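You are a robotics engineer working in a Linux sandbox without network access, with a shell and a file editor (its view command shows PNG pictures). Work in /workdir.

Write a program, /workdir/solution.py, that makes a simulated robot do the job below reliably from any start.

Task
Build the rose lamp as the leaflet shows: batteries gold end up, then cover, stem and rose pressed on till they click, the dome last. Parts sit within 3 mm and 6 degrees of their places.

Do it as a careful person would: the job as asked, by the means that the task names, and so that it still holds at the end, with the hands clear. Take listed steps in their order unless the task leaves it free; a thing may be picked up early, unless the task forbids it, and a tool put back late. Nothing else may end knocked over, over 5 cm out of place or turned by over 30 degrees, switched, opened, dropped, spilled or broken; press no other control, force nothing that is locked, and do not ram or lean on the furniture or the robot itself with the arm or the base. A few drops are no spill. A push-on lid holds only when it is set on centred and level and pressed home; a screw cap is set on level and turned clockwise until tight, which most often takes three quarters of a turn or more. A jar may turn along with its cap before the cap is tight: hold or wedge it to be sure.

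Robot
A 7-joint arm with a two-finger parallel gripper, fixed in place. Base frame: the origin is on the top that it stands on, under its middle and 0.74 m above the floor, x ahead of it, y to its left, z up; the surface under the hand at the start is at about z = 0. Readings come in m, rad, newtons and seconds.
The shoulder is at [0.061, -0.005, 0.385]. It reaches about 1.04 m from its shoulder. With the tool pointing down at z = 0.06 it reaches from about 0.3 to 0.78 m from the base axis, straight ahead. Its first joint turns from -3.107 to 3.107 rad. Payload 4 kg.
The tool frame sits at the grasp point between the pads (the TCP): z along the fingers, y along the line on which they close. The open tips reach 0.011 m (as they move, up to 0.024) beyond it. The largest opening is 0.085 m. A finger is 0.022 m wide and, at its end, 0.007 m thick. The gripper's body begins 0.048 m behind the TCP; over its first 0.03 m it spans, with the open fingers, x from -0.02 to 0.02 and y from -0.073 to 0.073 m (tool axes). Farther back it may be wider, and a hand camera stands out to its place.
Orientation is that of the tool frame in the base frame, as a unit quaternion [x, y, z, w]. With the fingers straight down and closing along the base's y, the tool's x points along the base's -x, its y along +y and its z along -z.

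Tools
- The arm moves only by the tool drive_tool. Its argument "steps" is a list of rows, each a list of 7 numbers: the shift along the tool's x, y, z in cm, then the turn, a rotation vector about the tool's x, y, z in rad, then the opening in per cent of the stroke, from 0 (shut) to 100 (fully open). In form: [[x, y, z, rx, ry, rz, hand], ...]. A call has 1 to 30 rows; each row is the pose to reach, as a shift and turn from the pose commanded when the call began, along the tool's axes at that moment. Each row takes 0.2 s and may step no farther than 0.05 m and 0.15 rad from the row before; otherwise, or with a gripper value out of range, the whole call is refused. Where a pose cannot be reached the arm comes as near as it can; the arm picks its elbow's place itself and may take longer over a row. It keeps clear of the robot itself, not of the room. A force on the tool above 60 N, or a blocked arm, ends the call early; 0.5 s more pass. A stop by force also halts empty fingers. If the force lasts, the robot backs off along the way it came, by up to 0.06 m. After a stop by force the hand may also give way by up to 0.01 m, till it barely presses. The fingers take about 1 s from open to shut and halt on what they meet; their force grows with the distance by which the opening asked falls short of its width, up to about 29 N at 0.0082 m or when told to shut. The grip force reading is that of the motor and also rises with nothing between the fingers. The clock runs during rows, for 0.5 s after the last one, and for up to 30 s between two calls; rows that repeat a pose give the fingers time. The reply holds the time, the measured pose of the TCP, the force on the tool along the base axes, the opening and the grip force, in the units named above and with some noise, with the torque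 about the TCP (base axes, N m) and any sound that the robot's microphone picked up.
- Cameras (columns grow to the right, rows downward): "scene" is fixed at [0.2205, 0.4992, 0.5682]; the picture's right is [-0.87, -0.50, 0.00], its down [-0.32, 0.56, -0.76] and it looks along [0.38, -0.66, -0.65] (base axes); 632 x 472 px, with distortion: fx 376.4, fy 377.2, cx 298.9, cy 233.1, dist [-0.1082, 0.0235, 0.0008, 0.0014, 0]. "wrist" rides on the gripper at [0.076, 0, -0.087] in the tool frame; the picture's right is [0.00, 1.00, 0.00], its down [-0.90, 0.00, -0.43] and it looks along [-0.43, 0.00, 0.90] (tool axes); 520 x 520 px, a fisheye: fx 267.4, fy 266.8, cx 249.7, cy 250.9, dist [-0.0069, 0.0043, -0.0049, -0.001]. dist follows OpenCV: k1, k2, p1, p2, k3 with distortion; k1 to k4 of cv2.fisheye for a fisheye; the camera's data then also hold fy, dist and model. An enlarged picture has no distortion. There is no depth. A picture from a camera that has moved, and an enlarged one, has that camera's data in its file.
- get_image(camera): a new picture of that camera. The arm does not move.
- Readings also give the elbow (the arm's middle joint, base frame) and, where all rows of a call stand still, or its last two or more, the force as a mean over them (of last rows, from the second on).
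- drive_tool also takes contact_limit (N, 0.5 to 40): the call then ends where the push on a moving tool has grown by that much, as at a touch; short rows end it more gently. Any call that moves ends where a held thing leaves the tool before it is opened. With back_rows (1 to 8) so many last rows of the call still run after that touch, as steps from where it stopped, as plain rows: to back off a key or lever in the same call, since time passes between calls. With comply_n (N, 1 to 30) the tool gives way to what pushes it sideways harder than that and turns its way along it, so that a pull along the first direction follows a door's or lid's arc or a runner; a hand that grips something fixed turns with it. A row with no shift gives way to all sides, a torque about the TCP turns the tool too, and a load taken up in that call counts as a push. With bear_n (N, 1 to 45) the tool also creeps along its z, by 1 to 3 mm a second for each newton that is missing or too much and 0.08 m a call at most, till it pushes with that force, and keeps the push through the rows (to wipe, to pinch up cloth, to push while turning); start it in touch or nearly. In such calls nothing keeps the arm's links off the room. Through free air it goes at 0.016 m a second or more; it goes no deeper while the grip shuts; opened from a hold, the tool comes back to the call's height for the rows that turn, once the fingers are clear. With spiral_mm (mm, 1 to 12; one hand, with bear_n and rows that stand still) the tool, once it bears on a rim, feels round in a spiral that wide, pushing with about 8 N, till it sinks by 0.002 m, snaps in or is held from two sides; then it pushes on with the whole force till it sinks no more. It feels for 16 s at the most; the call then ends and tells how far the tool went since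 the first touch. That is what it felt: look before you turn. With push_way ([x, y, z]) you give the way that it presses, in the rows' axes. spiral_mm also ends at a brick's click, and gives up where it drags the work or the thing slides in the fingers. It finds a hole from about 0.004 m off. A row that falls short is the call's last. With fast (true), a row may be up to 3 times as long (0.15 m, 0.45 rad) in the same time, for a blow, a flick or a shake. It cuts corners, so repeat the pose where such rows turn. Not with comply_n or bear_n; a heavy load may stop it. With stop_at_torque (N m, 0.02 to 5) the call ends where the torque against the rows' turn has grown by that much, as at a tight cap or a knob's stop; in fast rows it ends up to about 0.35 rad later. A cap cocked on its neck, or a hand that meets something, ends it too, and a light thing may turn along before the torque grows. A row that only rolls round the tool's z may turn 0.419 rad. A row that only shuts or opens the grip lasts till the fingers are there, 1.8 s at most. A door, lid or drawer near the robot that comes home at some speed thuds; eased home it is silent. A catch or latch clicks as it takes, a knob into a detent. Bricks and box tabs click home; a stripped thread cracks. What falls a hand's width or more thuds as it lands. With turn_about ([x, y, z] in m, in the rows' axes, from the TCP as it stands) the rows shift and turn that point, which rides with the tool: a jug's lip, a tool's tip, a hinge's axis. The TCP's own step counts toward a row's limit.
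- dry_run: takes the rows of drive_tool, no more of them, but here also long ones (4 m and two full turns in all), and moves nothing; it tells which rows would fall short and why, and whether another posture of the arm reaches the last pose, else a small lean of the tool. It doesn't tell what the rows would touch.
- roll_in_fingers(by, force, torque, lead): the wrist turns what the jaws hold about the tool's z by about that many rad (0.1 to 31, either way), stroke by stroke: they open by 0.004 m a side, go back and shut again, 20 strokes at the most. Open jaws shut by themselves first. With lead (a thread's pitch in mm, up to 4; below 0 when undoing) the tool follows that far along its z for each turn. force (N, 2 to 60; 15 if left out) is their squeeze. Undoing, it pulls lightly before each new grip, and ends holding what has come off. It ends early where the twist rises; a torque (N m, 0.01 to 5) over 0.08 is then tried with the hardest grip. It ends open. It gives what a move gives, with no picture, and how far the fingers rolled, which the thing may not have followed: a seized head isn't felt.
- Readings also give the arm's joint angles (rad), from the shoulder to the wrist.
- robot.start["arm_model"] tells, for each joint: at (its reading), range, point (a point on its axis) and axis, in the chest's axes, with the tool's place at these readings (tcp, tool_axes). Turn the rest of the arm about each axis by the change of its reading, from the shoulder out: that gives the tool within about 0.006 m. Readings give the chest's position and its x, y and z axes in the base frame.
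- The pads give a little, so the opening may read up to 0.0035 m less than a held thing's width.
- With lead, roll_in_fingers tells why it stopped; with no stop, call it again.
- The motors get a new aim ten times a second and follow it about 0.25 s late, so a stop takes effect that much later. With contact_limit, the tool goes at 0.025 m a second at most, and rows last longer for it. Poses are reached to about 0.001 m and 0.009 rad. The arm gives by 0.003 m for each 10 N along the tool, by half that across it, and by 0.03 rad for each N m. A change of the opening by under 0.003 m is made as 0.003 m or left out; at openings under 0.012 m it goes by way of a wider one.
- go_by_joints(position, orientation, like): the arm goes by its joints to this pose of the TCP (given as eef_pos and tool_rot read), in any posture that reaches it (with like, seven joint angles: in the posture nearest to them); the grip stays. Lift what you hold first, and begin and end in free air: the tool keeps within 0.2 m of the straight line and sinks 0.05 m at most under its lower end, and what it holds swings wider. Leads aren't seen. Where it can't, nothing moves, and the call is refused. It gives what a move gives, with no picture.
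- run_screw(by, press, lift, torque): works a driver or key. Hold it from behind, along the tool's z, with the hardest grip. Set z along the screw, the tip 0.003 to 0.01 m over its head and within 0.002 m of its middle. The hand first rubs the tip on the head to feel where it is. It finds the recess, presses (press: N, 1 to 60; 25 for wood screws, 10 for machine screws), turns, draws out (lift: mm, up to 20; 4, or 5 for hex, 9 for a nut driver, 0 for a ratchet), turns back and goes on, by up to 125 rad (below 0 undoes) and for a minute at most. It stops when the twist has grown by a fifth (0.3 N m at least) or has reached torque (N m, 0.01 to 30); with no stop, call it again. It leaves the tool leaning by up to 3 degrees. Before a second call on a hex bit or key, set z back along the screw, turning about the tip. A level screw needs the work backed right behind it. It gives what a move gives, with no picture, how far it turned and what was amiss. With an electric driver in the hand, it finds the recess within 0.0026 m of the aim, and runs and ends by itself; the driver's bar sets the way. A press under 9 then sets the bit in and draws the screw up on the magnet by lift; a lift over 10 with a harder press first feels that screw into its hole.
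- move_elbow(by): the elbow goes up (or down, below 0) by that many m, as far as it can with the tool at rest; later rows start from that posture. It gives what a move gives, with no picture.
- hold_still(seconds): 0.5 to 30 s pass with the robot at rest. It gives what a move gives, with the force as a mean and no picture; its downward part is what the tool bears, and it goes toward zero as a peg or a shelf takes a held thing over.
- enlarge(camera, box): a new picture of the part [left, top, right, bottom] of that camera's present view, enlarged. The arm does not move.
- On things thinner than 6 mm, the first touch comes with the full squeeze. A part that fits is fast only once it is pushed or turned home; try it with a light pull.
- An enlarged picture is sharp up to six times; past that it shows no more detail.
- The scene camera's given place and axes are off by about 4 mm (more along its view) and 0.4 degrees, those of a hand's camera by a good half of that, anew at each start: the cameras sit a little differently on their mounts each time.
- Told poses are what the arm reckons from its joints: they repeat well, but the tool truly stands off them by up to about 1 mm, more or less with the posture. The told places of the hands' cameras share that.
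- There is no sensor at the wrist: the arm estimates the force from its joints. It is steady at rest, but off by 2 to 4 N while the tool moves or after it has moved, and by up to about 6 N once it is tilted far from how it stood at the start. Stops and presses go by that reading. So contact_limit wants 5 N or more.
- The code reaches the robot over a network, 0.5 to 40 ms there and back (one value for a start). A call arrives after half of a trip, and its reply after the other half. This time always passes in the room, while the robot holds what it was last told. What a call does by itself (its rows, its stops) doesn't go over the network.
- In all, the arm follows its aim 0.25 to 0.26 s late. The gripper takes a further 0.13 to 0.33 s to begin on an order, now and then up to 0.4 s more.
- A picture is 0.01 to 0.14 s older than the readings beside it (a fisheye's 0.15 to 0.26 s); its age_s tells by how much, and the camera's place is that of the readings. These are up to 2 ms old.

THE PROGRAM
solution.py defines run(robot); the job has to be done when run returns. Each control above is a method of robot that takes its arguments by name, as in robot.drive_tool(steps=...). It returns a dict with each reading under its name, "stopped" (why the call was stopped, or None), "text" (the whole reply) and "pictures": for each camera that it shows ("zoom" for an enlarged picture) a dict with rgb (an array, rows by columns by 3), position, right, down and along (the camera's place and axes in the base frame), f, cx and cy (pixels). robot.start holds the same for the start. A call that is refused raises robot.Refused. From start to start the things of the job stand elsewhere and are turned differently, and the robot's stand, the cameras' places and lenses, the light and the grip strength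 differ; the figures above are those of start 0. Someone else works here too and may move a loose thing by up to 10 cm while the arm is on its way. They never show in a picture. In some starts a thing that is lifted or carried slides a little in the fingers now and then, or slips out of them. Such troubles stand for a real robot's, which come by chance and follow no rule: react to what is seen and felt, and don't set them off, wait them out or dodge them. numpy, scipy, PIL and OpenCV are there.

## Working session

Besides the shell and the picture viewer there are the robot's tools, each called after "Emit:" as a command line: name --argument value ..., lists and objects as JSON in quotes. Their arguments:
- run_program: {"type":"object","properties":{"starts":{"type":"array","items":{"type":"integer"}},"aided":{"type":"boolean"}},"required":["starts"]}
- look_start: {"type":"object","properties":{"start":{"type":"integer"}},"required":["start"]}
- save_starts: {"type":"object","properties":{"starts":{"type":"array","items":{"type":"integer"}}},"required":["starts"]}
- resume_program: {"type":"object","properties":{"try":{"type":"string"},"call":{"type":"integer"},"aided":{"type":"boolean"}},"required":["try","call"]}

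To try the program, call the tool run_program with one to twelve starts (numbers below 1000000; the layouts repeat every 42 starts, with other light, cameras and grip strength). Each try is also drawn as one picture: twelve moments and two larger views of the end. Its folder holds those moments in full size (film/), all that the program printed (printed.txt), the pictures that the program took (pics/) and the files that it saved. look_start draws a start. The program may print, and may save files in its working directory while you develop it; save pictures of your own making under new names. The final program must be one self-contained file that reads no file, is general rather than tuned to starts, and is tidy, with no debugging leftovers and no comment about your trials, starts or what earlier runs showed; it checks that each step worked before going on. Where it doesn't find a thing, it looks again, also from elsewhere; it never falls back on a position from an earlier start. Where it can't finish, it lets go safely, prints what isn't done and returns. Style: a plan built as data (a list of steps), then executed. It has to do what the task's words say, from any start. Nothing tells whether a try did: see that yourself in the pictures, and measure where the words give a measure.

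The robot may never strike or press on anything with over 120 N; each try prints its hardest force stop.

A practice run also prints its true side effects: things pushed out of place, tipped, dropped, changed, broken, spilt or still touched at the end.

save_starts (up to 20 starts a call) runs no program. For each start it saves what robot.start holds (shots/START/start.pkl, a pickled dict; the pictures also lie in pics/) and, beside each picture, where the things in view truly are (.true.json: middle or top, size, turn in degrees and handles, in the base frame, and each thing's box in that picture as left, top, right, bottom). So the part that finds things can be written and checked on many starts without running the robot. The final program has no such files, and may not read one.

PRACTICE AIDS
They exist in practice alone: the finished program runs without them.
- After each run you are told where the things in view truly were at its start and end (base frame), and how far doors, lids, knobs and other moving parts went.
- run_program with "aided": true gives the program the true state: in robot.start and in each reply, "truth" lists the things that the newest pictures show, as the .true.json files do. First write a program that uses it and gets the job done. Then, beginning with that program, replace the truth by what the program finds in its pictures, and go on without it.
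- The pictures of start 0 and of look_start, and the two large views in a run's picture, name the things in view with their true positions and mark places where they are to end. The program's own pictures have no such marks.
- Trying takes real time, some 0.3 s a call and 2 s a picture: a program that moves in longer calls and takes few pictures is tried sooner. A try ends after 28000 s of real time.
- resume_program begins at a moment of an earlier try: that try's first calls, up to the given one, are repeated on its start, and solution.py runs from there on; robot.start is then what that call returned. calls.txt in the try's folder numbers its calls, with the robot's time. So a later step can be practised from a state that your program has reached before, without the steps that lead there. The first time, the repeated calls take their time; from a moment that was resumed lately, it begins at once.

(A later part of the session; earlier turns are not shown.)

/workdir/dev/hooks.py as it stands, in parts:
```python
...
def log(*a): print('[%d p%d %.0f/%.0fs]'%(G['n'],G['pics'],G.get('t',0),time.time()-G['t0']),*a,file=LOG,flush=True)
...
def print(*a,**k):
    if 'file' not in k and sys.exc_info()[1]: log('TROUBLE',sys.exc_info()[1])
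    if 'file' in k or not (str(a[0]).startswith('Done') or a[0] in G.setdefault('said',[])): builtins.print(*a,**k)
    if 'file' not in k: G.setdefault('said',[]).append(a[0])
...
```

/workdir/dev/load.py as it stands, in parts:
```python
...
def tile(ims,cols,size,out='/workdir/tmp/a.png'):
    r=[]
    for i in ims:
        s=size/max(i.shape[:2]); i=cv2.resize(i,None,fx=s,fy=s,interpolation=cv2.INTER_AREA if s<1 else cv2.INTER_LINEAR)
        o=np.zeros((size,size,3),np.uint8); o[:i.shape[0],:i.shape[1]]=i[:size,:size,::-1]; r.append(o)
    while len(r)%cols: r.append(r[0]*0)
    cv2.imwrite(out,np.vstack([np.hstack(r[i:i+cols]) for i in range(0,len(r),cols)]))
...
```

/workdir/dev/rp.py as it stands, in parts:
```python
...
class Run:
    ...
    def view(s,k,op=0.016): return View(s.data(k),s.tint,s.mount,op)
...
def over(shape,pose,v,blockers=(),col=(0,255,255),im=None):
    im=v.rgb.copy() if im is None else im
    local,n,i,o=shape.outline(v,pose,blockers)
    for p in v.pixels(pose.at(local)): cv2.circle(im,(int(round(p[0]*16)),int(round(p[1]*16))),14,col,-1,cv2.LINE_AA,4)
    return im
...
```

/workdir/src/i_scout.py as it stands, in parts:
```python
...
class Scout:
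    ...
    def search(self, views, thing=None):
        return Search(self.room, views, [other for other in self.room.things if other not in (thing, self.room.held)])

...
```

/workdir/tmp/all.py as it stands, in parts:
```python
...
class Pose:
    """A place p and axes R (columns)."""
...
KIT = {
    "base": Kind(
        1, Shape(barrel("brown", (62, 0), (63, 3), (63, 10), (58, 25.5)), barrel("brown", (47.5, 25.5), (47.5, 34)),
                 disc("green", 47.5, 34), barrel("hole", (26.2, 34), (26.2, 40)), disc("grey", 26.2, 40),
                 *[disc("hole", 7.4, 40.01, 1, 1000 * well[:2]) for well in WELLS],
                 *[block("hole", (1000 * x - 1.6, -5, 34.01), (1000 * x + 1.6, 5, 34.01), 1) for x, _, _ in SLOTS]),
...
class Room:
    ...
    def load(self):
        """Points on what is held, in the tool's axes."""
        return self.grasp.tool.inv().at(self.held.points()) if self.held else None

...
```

```bash
cd /workdir; grep "measure base" runs/035_start148/log.txt; grep -n "STEP push leaf 1" -A70 runs/035_start148/log.txt | cut -c1-190; grep -n "STEP press the rose" -A22 runs/035_start154/log.txt | cut -c1-190
```

```text
[44 p11 70/127s]   measure base True floor 0.0 share 0.72 err[ 0.  -0.3  0. ] tilt 0/0 yaw -52/-52.0 [-1.5  1.1  1.2  6.4  5.7  3.6]
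[514 p112 858/931s]   measure base True floor 0.0 share 0.46 err[ 0.3 -0.6  0. ] tilt 0/0 yaw 127/-52.0 [-1.5  1.1  1.2  6.4  5.7  3.6]
90:[438 p95 712/759s] STEP push leaf 1 into its slot
91-[444 p97 720/767s]   board 2 share 0.73 moved [-0.   1.7 -0. ] rot [-0.   0.  -0.1]
92-[452 p99 734/784s]   measure dome True floor 0.0 share 0.45 err[ 0.2 -0.6 -0.5] tilt 0/0 yaw 0/-20.0 
93-[460 p101 752/802s]   measure leaf True floor 0.018 share 0.45 err[-0.6  0.1 -0. ] tilt 0/0 yaw 45/-135.0 
94-[460 p101 752/802s]   pick leaf w2 c0.2 lean 20 roll 0 ease 0.75 op 18 to [389.6  97.2  22. ]
95-[469 p102 768/812s]   picked: last look share 0.59 moved [ 0.   0.9 -0. ] rot [ 0.  -0.  -0.1] op 2.1 g 32.4
96-[469 p102 768/812s]   insert c0.2 lean 20 roll 0 ease 0.66 op 18
97-[474 p103 777/820s]    hold share 0.41 best 0.51 moved [-0.1  0.1  0. ] rot [ 0.1 -0.1  0.1] err[ 1.   0.1 14.6] tilt 0/0 yaw -52/128.0
98-[474 p103 777/820s]    DRIFT leaf [ 4.3 -0.5 14. ] 0
99-[476 p104 778/822s]    base share 0.86 moved [-1.  -0.2  0. ] rot [-0.   0.  -0.2] err[-0.6 -0.6  0. ] tilt 0/0 yaw -52/-52.0
100-[477 p104 780/824s]       drive_tool {'contact_limit': 7} p [394.2 101.1 125.4] F [-1.3, 0.7, 1.4] op 2.1  touch 
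101-[477 p104 780/824s] TROUBLE the leaf touched down early
102-[479 p104 783/826s]   insert c0.2 lean 20 roll 0 ease 0.66 op 18
103-[482 p105 785/830s]    hold share 0.43 best 0.51 moved [ 0.1 -0.3  0. ] rot [ 0.   0.  -0.1] err[-0.1 -0.4 13.8] tilt 0/0 yaw -51/129.0
104-[482 p105 785/830s]    DRIFT leaf [ 4.9 -0.3 13.2] 0
105-[484 p106 786/832s]    base share 0.88 moved [-0.1  0.   0. ] rot [-0.  -0.   0.1] err[-0.7 -0.6  0. ] tilt 0/0 yaw -52/-52.0
106-[487 p107 790/836s]    hold share 0.36 best 0.41 moved [-0.5  0.1 -0. ] rot [-0.2 -0.2  0. ] err[ 0.4  0.2 14.1] tilt 1/0 yaw -52/128.0
107-[487 p107 790/836s]    DRIFT leaf [ 4.  -0.2 13.3] 1
108-[489 p108 790/839s]    base share 0.86 moved [-0.1  0.1  0. ] rot [-0.  -0.   0.1] err[-0.8 -0.5  0. ] tilt 0/0 yaw -51/-52.0
109-[494 p108 796/846s]       drive_tool {'contact_limit': 9} p [392.9  99.9 115. ] F [0.9, 0.8, 0.3] op 2.1  touch 
110-[495 p108 813/865s]       drive_tool {'bear_n': 9, 'spiral_mm': 4} p [393.2  99.7 114.2] F [-4.4, 0.6, 8.1] op 2.1  
111-[496 p108 816/867s]       drive_tool {'bear_n': 9} p [394.   99.8 114.4] F [-4.2, 0.0, 8.4] op 2.1  
112-[497 p108 832/887s]       drive_tool {'bear_n': 9, 'spiral_mm': 4} p [394.3 100.2 114. ] F [-4.8, 0.5, 10.6] op 2.1  
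113-[498 p108 835/890s]       drive_tool {'bear_n': 12} p [394.4  99.9 114.1] F [-3.0, 0.8, 9.5] op 2.1  
114-[498 p108 835/890s] TROUBLE the leaf does not go in
115-[514 p112 858/931s]   measure base True floor 0.0 share 0.46 err[ 0.3 -0.6  0. ] tilt 0/0 yaw 127/-52.0 [-1.5  1.1  1.2  6.4  5.7  3.6]
116-[514 p112 858/931s]   insert c0.2 lean 20 roll -0 ease 0.71 op 18
117-[517 p113 871/940s]    hold share 0.42 best 0.42 moved [0.6 0.1 0. ] rot [ 0.1  0.2 -0. ] err[ 1.5  0.9 12.6] tilt 0/1 yaw -53/127.0
118-[517 p113 871/940s]    DRIFT leaf [ 2.7 -0.1 12.7] -1
119-[519 p114 872/942s]    base share 0.79 moved [-0.7 -0.9  0. ] rot [-0.   0.   0.4] err[-0.2 -1.4  0. ] tilt 0/0 yaw 128/-52.0
120-[520 p114 873/944s]       drive_tool {'contact_limit': 7} p [439.2  38.4 125.8] F [-0.3, 1.4, 1.7] op 2.1  touch 
121-[520 p114 873/944s] TROUBLE the leaf touched down early
122-[522 p114 876/946s]   insert c0.2 lean 20 roll 0 ease 0.71 op 18
123-[525 p115 879/950s]    hold share 0.42 best 0.45 moved [-0.1 -0.1  0. ] rot [ 0.1 -0.1  0. ] err[ 1.6  0.6 13.2] tilt 0/2 yaw -52/128.0
124-[525 p115 879/950s]    DRIFT leaf [ 3.1 -0.6 13.3] -2
125-[527 p116 880/952s]    base share 0.78 moved [-0.2  0.1  0. ] rot [-0.   0.   0.2] err[-0.4 -1.3  0. ] tilt 0/0 yaw 128/-52.0
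126-[528 p116 882/954s]       drive_tool {'contact_limit': 7} p [439.1  38.  125.9] F [-0.9, 3.5, 3.1] op 2.1  touch 
127-[528 p116 882/954s] TROUBLE the leaf touched down early
128-[530 p116 885/957s]   put down c0.2 lean 20 roll 0 ease 0.75 op 18 [710.4 217.    6. ] [-0. -0.  1.]
129-[533 p117 891/964s]    hold share 0.32 best 0.36 moved [-0.3 -0.4  0.1] rot [-0.2 -0.1 -0.2] err[ 0.4  3.4 14.2] tilt 0/3 yaw 45/-136.0
130-[533 p117 891/964s]    DRIFT leaf [ 2.6 -3.  14.2] -2
131-[537 p117 896/969s]       drive_tool {} p [708.8 222.8 110. ] F [-3.5, 0.9, 3.8] op 2.4  the arm was blocked 
132-[538 p117 896/969s] TROUBLE the arm was stopped in row 2: the arm was blocked; the commanded pose is now the measured one
133-[539 p117 898/971s]   put down c0.2 lean 20 roll -0 ease 0.76 op 18 [710.4 217.    6. ] [-0. -0.  1.]
134-[543 p118 901/975s]    hold share 0.32 best 0.32 moved [ 0.3 -0.2 -0.1] rot [ 0.1  0.2 -0. ] err[-0.   2.7 14.2] tilt 0/3 yaw 45/-136.0
135-[543 p118 901/975s]    DRIFT leaf [ 2.9 -2.2 13.8] -3
136-[547 p118 906/980s]       drive_tool {} p [710.6 223.7 109.9] F [-4.1, 0.5, 3.7] op 2.4  the arm was blocked 
137-[548 p118 906/980s] TROUBLE the arm was stopped in row 2: the arm was blocked; the commanded pose is now the measured one
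138-[549 p118 908/982s]   put down c0.2 lean 20 roll 0 ease 0.75 op 18 [710.4 217.    6. ] [-0. -0.  1.]
139-[553 p119 911/986s]    hold share 0.34 best 0.34 moved [-0.6  0.2  0. ] rot [-0.1 -0.3 -0. ] err[ 0.7  3.5 14.1] tilt 0/3 yaw 45/-136.0
140-[553 p119 911/986s]    DRIFT leaf [ 2.6 -3.3 13.7] -3
141-[557 p119 915/991s]       drive_tool {} p [709.9 223.5 109.8] F [-3.9, 1.8, 4.4] op 2.4  the arm was blocked 
142-[558 p119 916/991s] TROUBLE the arm was stopped in row 2: the arm was blocked; the commanded pose is now the measured one
143-[559 p119 918/993s]   put down c0.2 lean 20 roll -0 ease 0.76 op 18 [710.4 217.    6. ] [-0. -0.  1.]
144-[562 p120 920/996s]    hold share 0.36 best 0.36 moved [ 0.1 -0.  -0. ] rot [0.2 0.  0.1] err[ 0.4  2.6 13.5] tilt 0/3 yaw 45/-136.0
145-[562 p120 920/996s]    DRIFT leaf [ 2.7 -2.3 13.1] -3
146-[567 p120 926/1002s]       drive_tool {} p [710.9 223.7 109.2] F [-3.4, 1.5, 4.0] op 2.4  the arm was blocked 
147-[568 p120 926/1003s] TROUBLE the arm was stopped in row 3: the arm was blocked; the commanded pose is now the measured one
148-[568 p120 926/1003s] TROUBLE something is in the arm's way
149-[569 p120 928/1004s]   put down c0.2 lean 20 roll 0 ease 0.75 op 18 [710.4 217.    6. ] [-0. -0.  1.]
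150-[573 p121 931/1008s]    hold share 0.31 best 0.67 moved [ 2.7 -1.8  5.7] rot [ 0.9  0.3 -0.2] err[-1.5  1.7  6.1] tilt 1/3 yaw 45/-135.0
151-[573 p121 931/1008s]    DRIFT leaf [ 2.3 -1.9 12.7] -3
152-[582 p121 941/1018s]       drive_tool {'contact_limit': 5} p [709.7 222.5 109.4] F [-3.5, 0.8, 5.1] op 2.1  touch 
153-[588 p121 947/1024s]       drive_tool {'contact_limit': 5} p [707.6 222.  109.4] F [-2.0, 1.7, 2.4] op 2.1  touch 
154-[594 p121 952/1029s]       drive_tool {'contact_limit': 5} p [708.3 222.2 109.3] F [-2.2, 1.2, 3.9] op 2.1  touch 
155-[600 p121 959/1036s]       drive_tool {'contact_limit': 5} p [708.  221.6 109.4] F [-2.6, 2.4, 2.1] op 2.1  touch 
156-[606 p121 965/1042s]       drive_tool {'contact_limit': 5} p [709.1 224.  109.2] F [-2.4, 2.0, 3.4] op 2.1  touch 
157-[612 p121 971/1047s]       drive_tool {'contact_limit': 5} p [706.6 221.3 109.2] F [-0.8, 1.2, 1.1] op 2.1  touch 
158-[618 p121 977/1053s]       drive_tool {'contact_limit': 5} p [709.8 223.3 109.2] F [-1.1, 1.6, 2.2] op 2.1  touch 
159-[624 p121 984/1058s]       drive_tool {'contact_limit': 5} p [707.  220.6 108.9] F [-2.1, 1.2, 3.8] op 2.1  touch 
160-[630 p121 992/1065s]       drive_tool {'contact_limit': 5} p [713.1 225.4 108.5] F [-2.3, 0.6, 4.5] op 2.4  touch 
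105:[497 p116 771/744s] STEP press the rose on
106-[506 p119 784/759s]   board 3 share 0.58 moved [-0. -0. -0.] rot [ 0.  0. -0.]
107-[515 p121 802/777s]   measure rose True floor 0.0 share 0.31 err[-0.6  0.2  0. ] tilt 0/0 yaw -0/158.0 
108-[515 p121 802/777s]   pick rose w43 c0.2 lean 20 roll 0 ease 0.56 op 59 to [433.1 185.8  93. ]
109-[525 p122 825/789s]   picked: last look share 0.28 moved [ 0.5 -0.2  0. ] rot [ 0. -0. -0.] op 42.8 g 36.2
110-[525 p122 825/789s]   insert c0.1 lean 20 roll -0 ease 0.93 op 59
111-[528 p123 831/796s]    hold share 0.34 best 0.34 moved [-0.1  0.4 -1.4] rot [ 0.1 -0.  -0. ] err[ 0.5 -0.3  1.9] tilt 0/0 yaw -158/1.0
112-[530 p124 833/800s]    base share 0.79 moved [-0.2  0.   0. ] rot [ 0.   0.  -0.2] err[-1.1 -0.2  0. ] tilt 0/0 yaw -4/-3.0
113-[533 p125 836/808s]    hold share 0.39 best 0.48 moved [-0.1 -0.2 -0. ] rot [-0.   0.1  0. ] err[-0.4  0.3  1.8] tilt 0/1 yaw -158/1.0
114-[535 p126 838/811s]    base share 0.81 moved [-0.1 -0.2  0. ] rot [ 0.   0.  -0.5] err[-1.1 -0.3  0. ] tilt 0/0 yaw -4/-3.0
115-[540 p126 845/818s]       drive_tool {'contact_limit': 9} p [437.  187.8 139.9] F [0.6, 2.8, 2.7] op 42.8  touch 
116-[541 p126 848/821s]       drive_tool {'bear_n': 14} p [437.8 188.4 136.3] F [0.6, 0.9, 7.5] op 42.8  snap
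117-[541 p126 848/821s]   inserted True left [1.2 0.6 3.2] F [0.6, 0.9, 7.5]
118-[554 p129 864/842s]   seated 0.9 2.4 1.3 shares 0.35 0.32 err[-1.2  0.1  0.4] tilt 1/0 yaw -4/1.0
119-[554 p129 864/842s] STEP set the dome over it all
120-[563 p132 877/856s]   board 3 share 0.77 moved [ 1.  -0.5 -0. ] rot [-0.  0. -0.]
121-[571 p134 890/868s]   measure dome True floor 0.0 share 0.33 err[-0.7  0.3 -0.5] tilt 0/0 yaw 0/-83.0 
122-[571 p134 890/869s]   pick dome w20 c0.1 lean 10 roll -0 ease 0.65 op 36 to [432.4 185.3  27. ]
123-[580 p135 906/878s]   picked: last look share 0.35 moved [ 0.1 -0.1 -0. ] rot [ 0.  0. -0.] op 19.6 g 37.3
124-[580 p135 906/878s]   insert c0.1 lean 10 roll -0 ease 0.77 op 36
125-[583 p136 911/885s]    hold share 0.58 best 0.58 moved [-0.5  0.4  0.3] rot [ 0.  -0.3 -0. ] err[-0.9 -0.3  0.5] tilt 0/0 yaw 12/-71.0
126-[585 p137 912/888s]    base share 0.48 moved [1.3 1.7 0. ] rot [ 0. -0.  0.] err[-0.4  1.   0. ] tilt 0/0 yaw -4/-3.0
127-[588 p138 916/895s]    hold share 0.58 best 0.58 moved [-0.1 -0.3 -0.8] rot [ 0.1  0.1 -0. ] err[-0.4 -0.4  0.2] tilt 0/0 yaw 12/-71.0
```

```bash
cd /workdir; for f in runs/0[23]*/log.txt; do grep DRIFT $f | awk -v f=$f '{l=$0; sub(/.*DRIFT/,"",l); print f, l}' | awk '!s[$2]++' ; done | python3 -c "
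import sys,re,numpy as np
for l in sys.stdin:
    m=re.search(r'\[(.*)\] (-?\d+)',l); v=np.array(m.group(1).split(),float)
    if np.linalg.norm(v)>3.5 or abs(int(m.group(2)))>5: print(l.strip().replace('/log.txt','').replace('runs/',''),'%.1f'%np.linalg.norm(v))
"; cd dev; cat > t_s.py <<'E'
from rp import *
ims=[]
for name,ks in (('035_start147',(105,107,113)),('035_start148',(103,107,117)),('032_start99',(135,139,141)),('035_start149',())):
    R=Run(name); F=pickle.load(open(R.d+'/fits.pkl','rb'))
    if not ks: ks=[f[0] for f in F if f[1]==['leaf'] and f[7]==1][::3][:3]
    for k in ks:
        fs=[f for f in F if f[0]==k and f[1]==['leaf']]; f=fs[0]; R.mount[:]=f[8]
        ims.append(over(KIT['leaf'].shape,Pose(f[4],f[5]),R.view(k,0.002)))
tile(ims,4,400)
E
python3 t_s.py
```

```text
020_start22  cover [-0.8 -1.2  6.5] -2 6.7
020_start22  stem [ 2.  -0.1  3.2] -0 3.8
020_start22  dome [ 3.3 -2.7  2.3] -1 4.8
020_start26  cover [1.  0.2 4.6] 0 4.7
023_start58  leaf [-4.4  0.  -7.1] 0 8.4
024_start52  stem [ 0.4 -0.5 -0.1] -178 0.6
024_start53  rose [-3.   0.1 -2.8] -5 4.1
024_start71  leaf [ 1.4  0.6 -2.7] -6 3.1
027_start44  leaf [-1.6 -0.3  3.5] -2 3.9
029_start101  battery [ 0.2 -1.   4.3] 0 4.4
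029_start101  cover [-0.  -0.2  6.4] -4 6.4
029_start103  stem [-0.3  0.5  0.6] -179 0.8
029_start84  cover [-8.7 -0.9  1.7] -118 8.9
030_start88  rose [0.  0.7 1.6] -8 1.7
030_start89  battery [ 2.  -0.1  4.9] -1 5.3
030_start89  leaf [4.2 0.  9.9] 0 10.8
030_start92  rose [-0.3 -0.1  1.8] -8 1.8
031_start88  stem [-0. -0.  0.] -179 0.0
031_start93  stem [ 1.1 -0.4 -0.5] -178 1.3
031_start94  stem [-0.5  0.4 -1.3] -178 1.4
032_start133  dome [ 2.2 -1.9  5.8] -4 6.5
032_start98  battery [ 1.5 -0.5  6.7] -1 6.9
033_start107  dome [ 3.7 -1.   1.1] -3 4.0
034_start134  cover [ 0.2 -0.6  3.5] 0 3.6
035_start147  battery [2.3 0.3 6.7] 0 7.1
035_start147  leaf [ 4.4 -0.9 14.5] 0 15.2
035_start148  leaf [ 4.3 -0.5 14. ] 0 14.7
```

View /workdir/tmp/a.png

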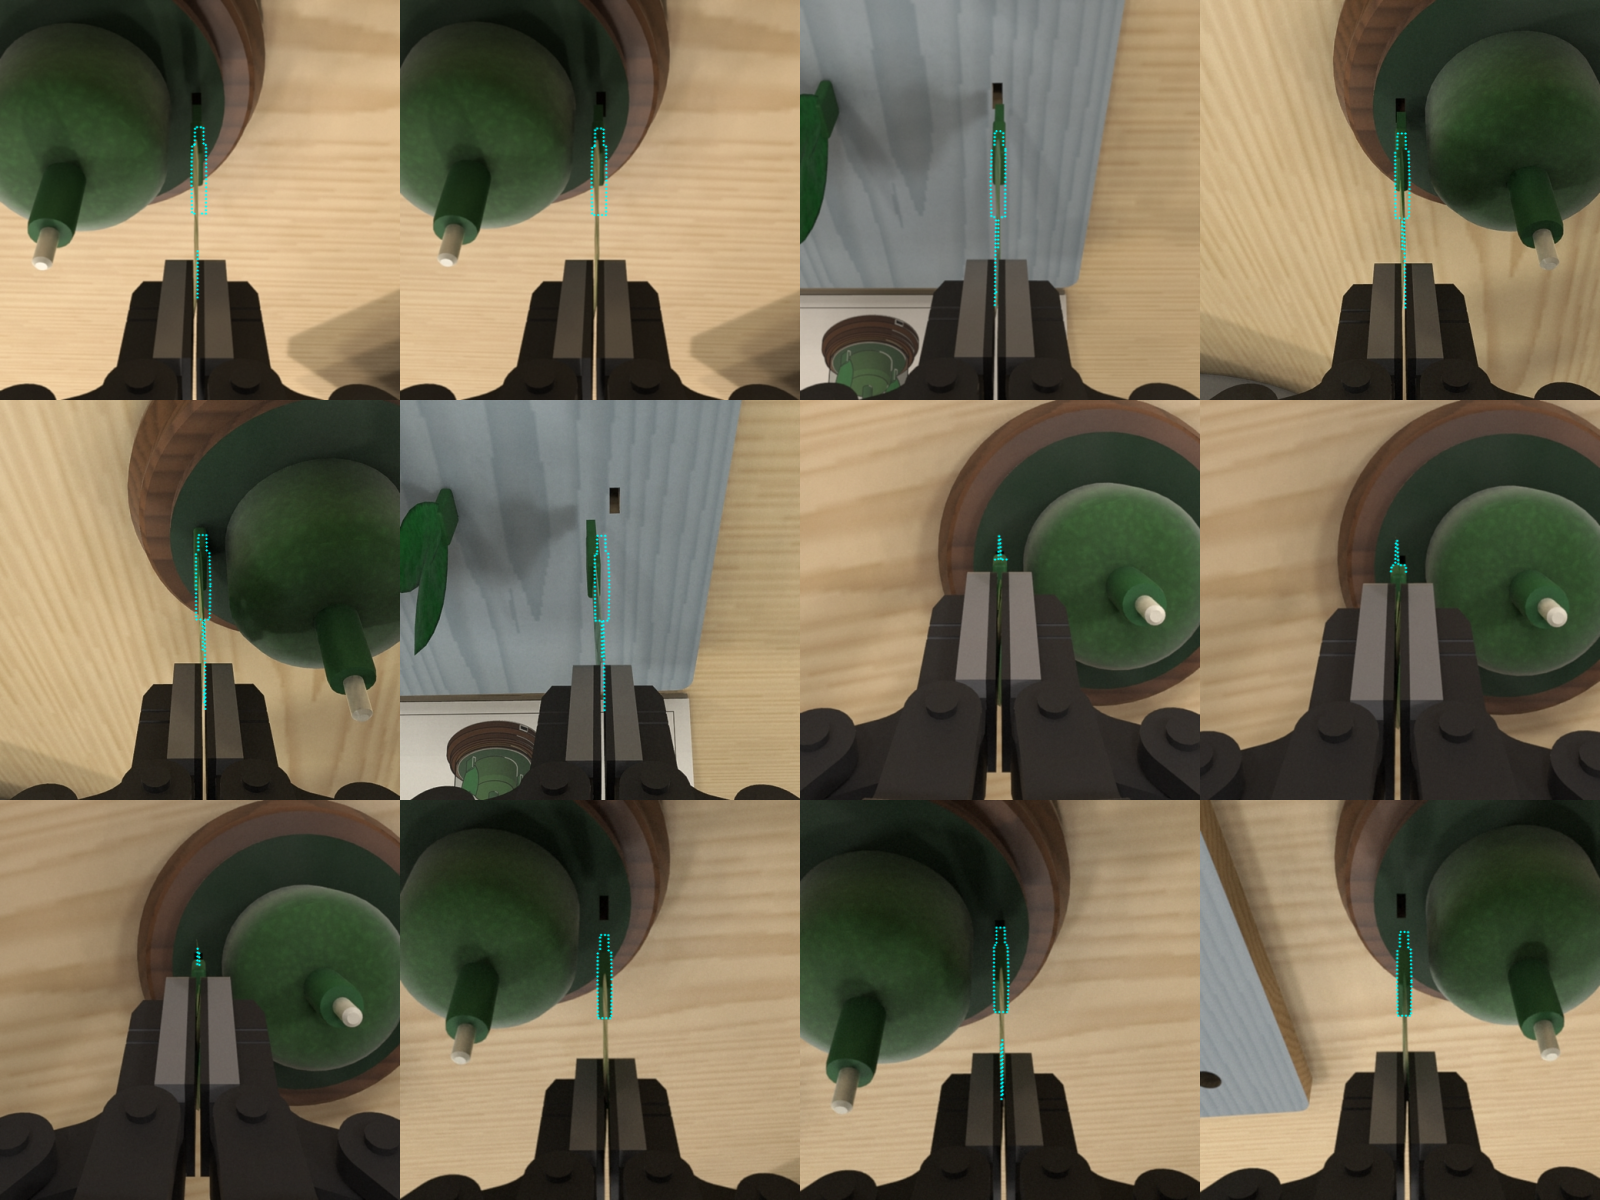

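```bash
cd /workdir; sed -n '/^class Arm/,$p' src/b_arm.py; sed -n '40,191p' src/g_room.py
```

```text
class Arm:
    """Moves the tool through poses and keeps the newest readings."""

    def __init__(self, robot):
        self.robot = robot
        self.chain = Chain(robot.start)
        self.now = robot.start
        self.asked = STROKE
        self.clicked = False
        self.knocks = 0

    @property
    def pose(self):
        return Pose(self.now["eef_pos"], Rotation.from_quat(self.now["tool_rot"]).as_matrix())

    @property
    def q(self):
        return np.array(self.now["joint angles"])

    @property
    def opening(self):
        return self.now["opening"]

    def take(self, reply):
        """Keeps the readings of a move. Tells why it was stopped, if it was."""
        self.now = reply
        self.clicked |= any(sound in str(reply.get("heard")) for sound in ("snap", "click"))
        if "left the tool" in (reply["stopped"] or ""):
            raise Trouble("the part slipped out of the fingers")
        return reply["stopped"]

    def drive(self, poses, **options):
        """One call through the poses."""
        back = self.pose.inv()
        hand = float(np.clip(100 * self.asked / STROKE, 0, 100))
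        steps = [[*map(float, 100 * step.p), *map(float, turn_of(step.R)), hand] for step in (back @ p for p in poses)]
        return self.take(self.robot.drive_tool(steps=steps, **options))

    def follow(self, path):
        """Drives through the poses, in as few calls as the rows' limits allow.
        Where the arm meets something, it goes back a little."""
        while path:
            here = self.pose
            path = line(here, path[0], 0.048, 0.145) + path[1:]
            n = 1
            while n < min(30, len(path)) and np.linalg.norm(turn_of(here.R.T @ path[n].R)) < 2.9:
                n += 1
            if self.drive(path[:n]):
                why, way = self.now["stopped"], [here] + path[:n]
                reached = np.argmin([np.linalg.norm(pose.at(CAMERA.p) - self.pose.at(CAMERA.p)) for pose in way])
                self.knocks += 1
                self.drive(line(self.pose, way[max(reached - 2, 0)]))
                raise Blocked("the arm was " + why)
            path = path[n:]

    def sweep(self, path, leeway):
        """Follows a path that turns the tool in free air only. The elbow strays as the tool turns, and is
        brought back up before it has strayed farther than the leeway."""
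        q, done = self.q, 0
        for k, (pose, after) in enumerate(zip(path, path[1:]), 1):
            q = self.chain.nearest(self.chain.nearest(q, pose), after)
            if self.chain.stray(q) > leeway and not np.allclose(pose.R, after.R, atol=1e-3):
                self.follow(path[done:k])
                self.raise_elbow()
                q, done = self.q, k
        self.follow(path[done:])

    def go(self, pose, stride=0.03):
        self.follow(line(self.pose, pose, stride) + [pose])

    def settle(self, pose):
        """Goes to a pose nearby as exactly as the arm can."""
        self.go(pose, 0.01)
        for _ in range(3):
            if np.linalg.norm(self.pose.p - pose.p) > 0.0003:
                self.follow([pose] * 2)

    def bear(self, force, path=None, **options):
        """Pushes straight down with this force, for a while or along a path."""
        way = [float(x) for x in -self.pose.R[2]]
        return self.drive(path or [self.pose] * 10, bear_n=force, push_way=way, **options)

    def feel(self, pose, limit, stride):
        """Creeps toward a pose till the push on the tool has grown by the limit. Tells whether it did."""
        path = line(self.pose, pose, stride) + [pose]
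        return any(self.drive(path[k:k + 30], contact_limit=limit) for k in range(0, len(path), 30))

    def raise_elbow(self):
        """Brings the elbow back up. The tool swings by a few millimetres meanwhile."""
        if self.chain.stray(self.q) > 0.08:
            self.take(self.robot.move_elbow(by=0.3))
        upright = self.chain.joints(self.pose)
        if self.chain.stray(self.q) > 0.012 and abs(upright[6] - self.q[6]) < np.pi:
            with suppress(self.robot.Refused):
                self.take(self.robot.go_by_joints(position=self.now["eef_pos"], orientation=self.now["tool_rot"],
                                                  like=[float(x) for x in upright]))

    def grip(self, opening):
        self.asked = min(opening, STROKE)
        self.drive([self.pose] * 2)
        return self.opening
    def fixtures(self):
        """The table; the robot's plate, mast and trunk; the board; the leaflet, the walls and the shelf."""
        trunk = Pose(self.chain.shoulder * [1, 1, 0])
        solids = [solid(ORIGIN, (-3, -3, -1), (3, 3, 0)), solid(ORIGIN, (-0.1, -0.14, 0), (0.13, 0.23, 0.11)),
                  solid(Pose([-0.05, 0.17, 0]), (-0.04, -0.04, 0), (0.04, 0.04, 2), True),
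                  solid(trunk, (-0.07, -0.07, 0), (0.07, 0.07, 0.45), True),
                  solid(self.board, -BOARD, BOARD + BOARD_TOP * UP)]
        if self.leaflet:
            slope = self.leaflet @ Pose([0, 0, 0], spin([rad(55), 0, 0]))
            shelf = np.vstack([solid(self.leaflet @ Pose(SHELF, spin([turn, 0, 0])), (-3, 0, -3), (3, 3, 3))
                               for turn in rad([0, 45, 90])])[[0, 1, 4, 7]]
            solids += [solid(slope, (-0.235, -0.01, -0.3), (0.235, 0.335, 0.004)),
                       solid(self.leaflet, (CORNER[0], -3, -1), (3, 3, 2)),
                       solid(self.leaflet, (-3, CORNER[1], -1), (3, 3, 2)), shelf]
        return solids

    def solids(self, *without):
        standing = [thing for thing in self.things if thing not in (self.held, *without)]
        return self.fixtures() + [s for thing in standing for s in thing.solids()]

    def screens(self, thing):
        """The solids that may hide a thing."""
        return self.solids(thing, *[other for other in self.things if other.name == "dome"])[4:]

    def load(self):
        """Points on what is held, in the tool's axes."""
        return self.grasp.tool.inv().at(self.held.points()) if self.held else None

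    def may_rest(self, spot, floor):
        """Whether there is something of this height under a spot."""
        if np.hypot(spot[0], spot[1]) > 1.05:
            return False
        if self.leaflet:
            x, y, _ = self.leaflet.inv().at(spot)
            if y > (0.002 if abs(x) < 0.23 else 0.19):
                return False
        if floor in (FELT, DECK):
            away = np.linalg.norm((spot - self.base.pose.p)[:2]) if self.base else 1.0
            return away < 0.028 if floor == DECK else 0.024 < away < 0.055
        beyond = np.max(np.abs(self.board.inv().at(spot)[:2]) - BOARD[:2])
        return (beyond < 0) == (floor == BOARD_TOP)

    def on_table(self, spot):
        return self.table[np.linalg.norm((GRID - spot)[..., :2], axis=2) < 0.03].all()

    def arm_room(self, obstacles, tool):
        """The room to spare round the forearm. It is below 0 where the arm doesn't reach."""
        if self.chain.joints(tool) is None:
            return -1.0
        return np.min(obstacles.gap(self.chain.forearm(tool)) - np.linspace(0.08, 0.055, 9))

    def strain(self, obstacles, tool):
        """A cost for working from a pose where the forearm has little room, or which it did not get to before."""
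        spare = self.arm_room(obstacles, tool)
        if spare < 0.01:
            return np.inf
        wrist = self.chain.forearm(tool)[-1]
        return 25 * max(0, 0.04 - spare) + 3 * sum(np.linalg.norm(wrist - end) < 0.08 for end in self.dead_ends)

    def clearance(self, obstacles, tool, opening, load=None):
        """The room to spare round the hand and round a load, given as points in the tool's axes.
        It is below 0 where the forearm has no room."""
        if self.arm_room(obstacles, tool) < 0:
            return -1.0
        points, needs = hand_points(round(opening, 3))
        gap = np.min(obstacles.gap(tool.at(points)) - needs)
        return gap if load is None else min(gap, obstacles.gap(tool.at(load)).min())

    def leeway(self, path):
        """How far the elbow may stray along a path without coming near the shelf."""
        elbows = [self.chain.elbow(q) for q in map(self.chain.joints, path) if q is not None]
        gap = SHELF[1] - max((self.leaflet.inv().at(elbow)[1] for elbow in elbows), default=0)
        return np.clip(gap - 0.1, 0.025, 0.07)

    def ascent(self, pose, height, stride=0.02):
        """Poses that lead up to a height: drawn toward the arm's base where its reach runs out,
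        and turned where its last joint does."""
        path = [pose]
        for step in line(pose, pose.raised(height - pose.p[2]), stride) if height > pose.p[2] else []:
            pose = pose.raised(step.p[2] - pose.p[2])
            while self.chain.stretch(pose) > 0.986:
                pose = pose.moved(0.002 * level(self.chain.inward(pose.p)))
            roll, stop = self.chain.joints(pose)[6], self.chain.high[6] - 0.06
            pose = pose.turned(roll - np.clip(roll, -stop, stop))
            path.append(pose)
        return path

    def hop(self, start, end, opening, lowest):
        """Poses that lead up, across at the lowest height that is clear, and down again."""
        obstacles, load = Solids(self.solids()), self.load()
        for height in np.arange(max(lowest, min(start.p[2], end.p[2])), 0.4, 0.015):
            up, down = self.ascent(start, height), self.ascent(end, height)[::-1]
            across = self.chain.arc(up[-1], down[0])
            if across and all(self.clearance(obstacles, pose, opening, load) > 0.012
                              for pose in up[1:][-1:] + across[::-1]):
                return (up[1:] + up[-1:] if up[1:] else []) + across + down + down[1:][-1:]
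        return None

    def route(self, start, end, opening, lowest=0.0):
        """A clear way in one hop or else in two, by a place nearer to the arm's base. None where there is none."""
        path = self.hop(start, end, opening, lowest)
        across = not path and self.chain.arc(start, end)
        for pull, share, height in product((0.0, 0.08, 0.16, 0.24), (0.5, 0.2, 0.8), (0.22, 0.3)) if across else []:
            on_way = across[int(share * len(across))]
            via = on_way.raised(height - on_way.p[2]).moved(pull * level(self.chain.inward(on_way.p)))
            if self.chain.ease(via) > 0.1 and self.clearance(Solids(self.solids()), via, opening, self.load()) > 0.02:
                first = self.hop(start, via, opening, lowest)
                second = first and self.hop(via, end, opening, lowest)
                if second:
                    return first + second
        return path

    def viewpoints(self, point, distances, here, opening, sights=(), thing=None):
        """Tool poses from which the camera sees a point, the best first: near, and aslant, and from
        another side than the earlier sights, and not along a leaf's edge."""
        inward, now = self.chain.inward(point), self.chain.joints(here)
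        obstacles, screens, load = Solids(self.solids()), Solids(self.screens(thing)), self.load()
        options = []
        leans = [(0, lean, 0) for lean in (0, 0.35, 0.7, -0.17, -0.35)] + list(product((-0.3, 0.3), (0, -0.25), [0]))
        for distance, lean, turn in product(distances, leans, np.arange(-2.4, 2.5, 0.4)):
            R = rot_z(inward) @ spin(lean) @ aim(turn)
            tool = Pose(point - distance * R[:, 2], R)
            ease = self.chain.ease(tool)
            if ease > 0.15:
                eye = tool.at(CAMERA.p)
                sight = unit(point - eye)
                cost = (8 * distance + 0.5 * abs(lean[1]) + 2 * abs(lean[0]) + max(0, 0.5 - ease)
                        + 2 * max(0, 0.4 - angle_between(sight, -UP))
                        + 3 * sum(max(0, 0.75 - angle_between(sight, other)) for other in sights)
                        + (0 if now is None else 0.1 * np.abs(self.chain.joints(tool) - now).sum())
                        + 2 * screens.hide(eye, point[None] + 0.004 * UP)[0] + self.strain(obstacles, tool))
                if thing and thing.name == "leaf":
                    cost += 4 * max(0, 0.5 - abs(sight @ thing.pose.R[:, 0]))
                options.append((cost, len(options), tool))
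        return (tool for cost, _, tool in sorted(options)
                if cost < np.inf and self.clearance(obstacles, tool, opening, load) > 0.015)

    def table_spots(self, apart):
        """Spots all over the table, as far as the arm reaches."""
        inside = cv2.distanceTransform(self.table, cv2.DIST_L2, 3) * CELL > 0.05
        away = np.linalg.norm((GRID - self.chain.shoulder)[..., :2], axis=2)
        spots = spread(GRID[::4, ::4][(inside & (away > 0.3) & (away < 0.8))[::4, ::4]], apart)
        return sorted(spots, key=lambda spot: wrap(self.chain.inward(spot) + np.pi))

    def free_spots(self, thing):
        """Places on the bare table, easy to reach and with room round them, the handiest first."""
        inside = cv2.distanceTransform(self.table, cv2.DIST_L2, 3) * CELL
        spots, inside = GRID[::6, ::6].reshape(-1, 3), inside[::6, ::6].ravel()
        room = np.minimum(Solids(self.solids(thing)[1:]).gap(spots + 0.01 * UP), inside)
        cost = (4 * np.abs(np.linalg.norm((spots - self.chain.shoulder)[:, :2], axis=1) - 0.52)
                + np.linalg.norm(spots - thing.centre, axis=1) + 12 * np.maximum(0, 0.09 - room))
        return spread([spots[k] for k in np.argsort(cost) if room[k] > thing.radius + 0.015][:80], 0.08)[:4]
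```

```bash
cd /workdir; for f in runs/03[0-5]*/log.txt; do grep -h -A1 "snap" $f | grep -v "^--" | sed 's/.*drive_tool//; s/.*inserted True//' | paste - - | awk -v f=$f '{print substr(f,6,12), NR, $0}'; done | sed "s/{'bear_n': //; s/ p \[[^]]*\]//; s/op [0-9.]*//" | awk '$2==3' | cut -c1-130 | tail -50
```

```text
030_start92/ 3  18} F [-1.7, 1.8, 18.5]   snap	 left [4.3 2.7 1.9] F [-1.7, 1.8, 18.5]
030_start93/ 3  14} F [2.8, 0.7, 14.3]   snap	 left [0.9 0.5 1.7] F [2.8, 0.7, 14.3]
030_start94/ 3  14} F [-0.5, -0.5, 13.2]   snap	 left [ 0.3 -0.3 -0.1] F [-0.5, -0.5, 13.2]
030_start95/ 3  14} F [0.1, -0.4, 14.1]   snap	 left [0.1 0.5 0.7] F [0.1, -0.4, 14.1]
030_start96/ 3  14} F [-0.6, -1.1, 13.4]   snap	 left [ 0.6  0.8 -0. ] F [-0.6, -1.1, 13.4]
031_start88/ 3  14} F [2.5, 2.4, 13.1]   snap	 left [ 0.5 -0.2  1.5] F [2.5, 2.4, 13.1]
031_start91/ 3  14} F [-2.6, -3.7, 12.9]   snap	 left [0.8 0.8 0.1] F [-2.6, -3.7, 12.9]
031_start92/ 3  14} F [-1.6, -2.1, 13.1]   snap	 left [0.7 0.2 0.4] F [-1.6, -2.1, 13.1]
031_start93/ 3  14} F [1.8, -2.3, 14.0]   snap	 left [0.8 0.  0.3] F [1.8, -2.3, 14.0]
031_start94/ 3  14} F [-1.8, 0.4, 13.7]   snap	 left [ 0.6 -0.8 -0.4] F [-1.8, 0.4, 13.7]
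031_start96/ 3  18} F [-2.0, 0.7, 17.5]   snap	 left [1.7 0.1 0. ] F [-2.0, 0.7, 17.5]
032_start100 3  14} F [-2.7, 0.3, 12.7]   snap	 left [ 0.2 -1.7 -0.8] F [-2.7, 0.3, 12.7]
032_start129 3  22} F [1.2, 4.0, 21.7]   snap	 left [-2.6  1.1 -0.9] F [1.2, 4.0, 21.7]
032_start133 3  18} F [3.1, 3.1, 18.4]   snap	 left [ 0.9 -0.4  0.6] F [3.1, 3.1, 18.4]
032_start97/ 3  18} F [-0.1, 1.7, 18.8]   snap	 left [ 0.6 -0.1  0.8] F [-0.1, 1.7, 18.8]
032_start99/ 3  18} F [-1.0, 2.5, 19.5]   snap	 left [-0.3  0.1  0.5] F [-1.0, 2.5, 19.5]
033_start102 3  14} F [-1.5, 1.7, 13.3]   snap	 left [1.  1.6 1.3] F [-1.5, 1.7, 13.3]
033_start107 3  14, 'spiral_mm': 4} F [-0.3, 1.2, 0.2]   it sank and bears again, or is held from two sides snap	 left [ 0.1 -2.  
033_start108 3  14} F [-0.8, -2.4, 14.9]   snap	 left [ 0.9 -0.3  0.6] F [-0.8, -2.4, 14.9]
033_start110 3  14} F [-1.6, -0.9, 11.4]   snap	 left [ 1.4 -0.   1.3] F [-1.6, -0.9, 11.4]
033_start112 3  18} F [-2.2, -1.1, 17.7]   snap	 left [1.3 0.6 1. ] F [-2.2, -1.1, 17.7]
033_start113 3  14} F [0.6, 0.2, 6.7]   snap	 left [-0.   0.7 -0.3] F [0.6, 0.2, 6.7]
033_start126 3  14} F [0.3, 0.4, 13.4]   snap	 left [1.2 0.3 1.6] F [0.3, 0.4, 13.4]
033_start127 3  14} F [-1.9, -1.3, 13.2]   snap	 left [1.3 0.6 0.7] F [-1.9, -1.3, 13.2]
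033_start128 3  14} F [-0.6, 0.7, 13.6]   snap	 left [ 0.8 -0.3 -0. ] F [-0.6, 0.7, 13.6]
033_start130 3  18} F [0.6, 4.1, 16.9]   snap	 left [0.9 0.8 1.4] F [0.6, 4.1, 16.9]
033_start131 3  14} F [-1.6, -0.3, 12.7]   snap	 left [ 0.7 -0.2  1.5] F [-1.6, -0.3, 12.7]
033_start98/ 3  14} F [-0.6, -0.1, 13.8]   snap	 left [0.9 0.2 0.4] F [-0.6, -0.1, 13.8]
034_start132 3  18} F [0.8, -0.4, 17.7]   snap	 left [ 1.   0.5 -0.8] F [0.8, -0.4, 17.7]
034_start134 3  14} F [-1.8, -0.5, 5.4]   snap	 left [ 0.3 -0.1  0.9] F [-1.8, -0.5, 5.4]
034_start135 3  14} F [-2.7, 2.8, 14.2]   snap	 left [1.5 0.7 1.5] F [-2.7, 2.8, 14.2]
034_start136 3  18} F [-0.3, 0.6, 17.8]   snap	 left [ 0.7 -0.4  0.6] F [-0.3, 0.6, 17.8]
034_start137 3  14} F [2.3, 0.2, 13.6]   snap	 left [ 0.6 -0.   0.2] F [2.3, 0.2, 13.6]
034_start138 3  14} F [-2.1, -0.4, 8.7]   snap	 left [1.  0.1 1.4] F [-2.1, -0.4, 8.7]
034_start139 3  18} F [1.9, 1.6, 19.3]   snap	 left [ 1.  -0.2  1.9] F [1.9, 1.6, 19.3]
034_start140 3  18} F [0.1, 0.0, 17.2]   snap	 left [0.9 0.4 0.7] F [0.1, 0.0, 17.2]
034_start141 3  22} F [-3.5, -3.5, 22.9]   snap	 left [ 1.8 -1.  -0.7] F [-3.5, -3.5, 22.9]
034_start142 3  14} F [-1.8, 2.0, 14.0]   snap	 left [1.3 0.3 1. ] F [-1.8, 2.0, 14.0]
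034_start143 3  18} F [-1.4, -2.5, 16.9]   snap	 left [1.2 1.2 1.2] F [-1.4, -2.5, 16.9]
034_start144 3  14} F [-3.0, -0.2, 14.2]   snap	 left [1.1 0.8 1.7] F [-3.0, -0.2, 14.2]
035_start145 3  18} F [-1.4, -0.2, 16.4]   snap	 left [0.7 0.6 0.1] F [-1.4, -0.2, 16.4]
035_start146 3  14} F [0.0, -3.3, 13.5]   snap	 left [0.7 0.  0.2] F [0.0, -3.3, 13.5]
035_start149 3  14} F [-1.9, -4.7, 13.8]   snap	 left [ 0.7 -0.6  1.3] F [-1.9, -4.7, 13.8]
035_start150 3  14} F [-2.2, -0.3, 14.2]   snap	 left [ 0.7 -0.5  0.9] F [-2.2, -0.3, 14.2]
035_start151 3  14} F [-2.6, -2.3, 14.2]   snap	 left [1.4 0.2 0.9] F [-2.6, -2.3, 14.2]
035_start152 3  14} F [-0.8, 1.4, 13.4]   snap	 left [1.  0.2 0.4] F [-0.8, 1.4, 13.4]
035_start153 3  14} F [-1.8, -1.5, 10.7]   snap	 left [0.7 0.1 1.6] F [-1.8, -1.5, 10.7]
035_start154 3  14} F [0.6, 0.9, 7.5]   snap	 left [1.2 0.6 3.2] F [0.6, 0.9, 7.5]
035_start155 3  14} F [1.2, 1.7, 14.0]   snap	 left [0.6 0.4 0.6] F [1.2, 1.7, 14.0]
035_start156 3  14} F [-3.5, -2.0, 14.5]   snap	 left [0.8 0.3 1. ] F [-3.5, -2.0, 14.5]
```

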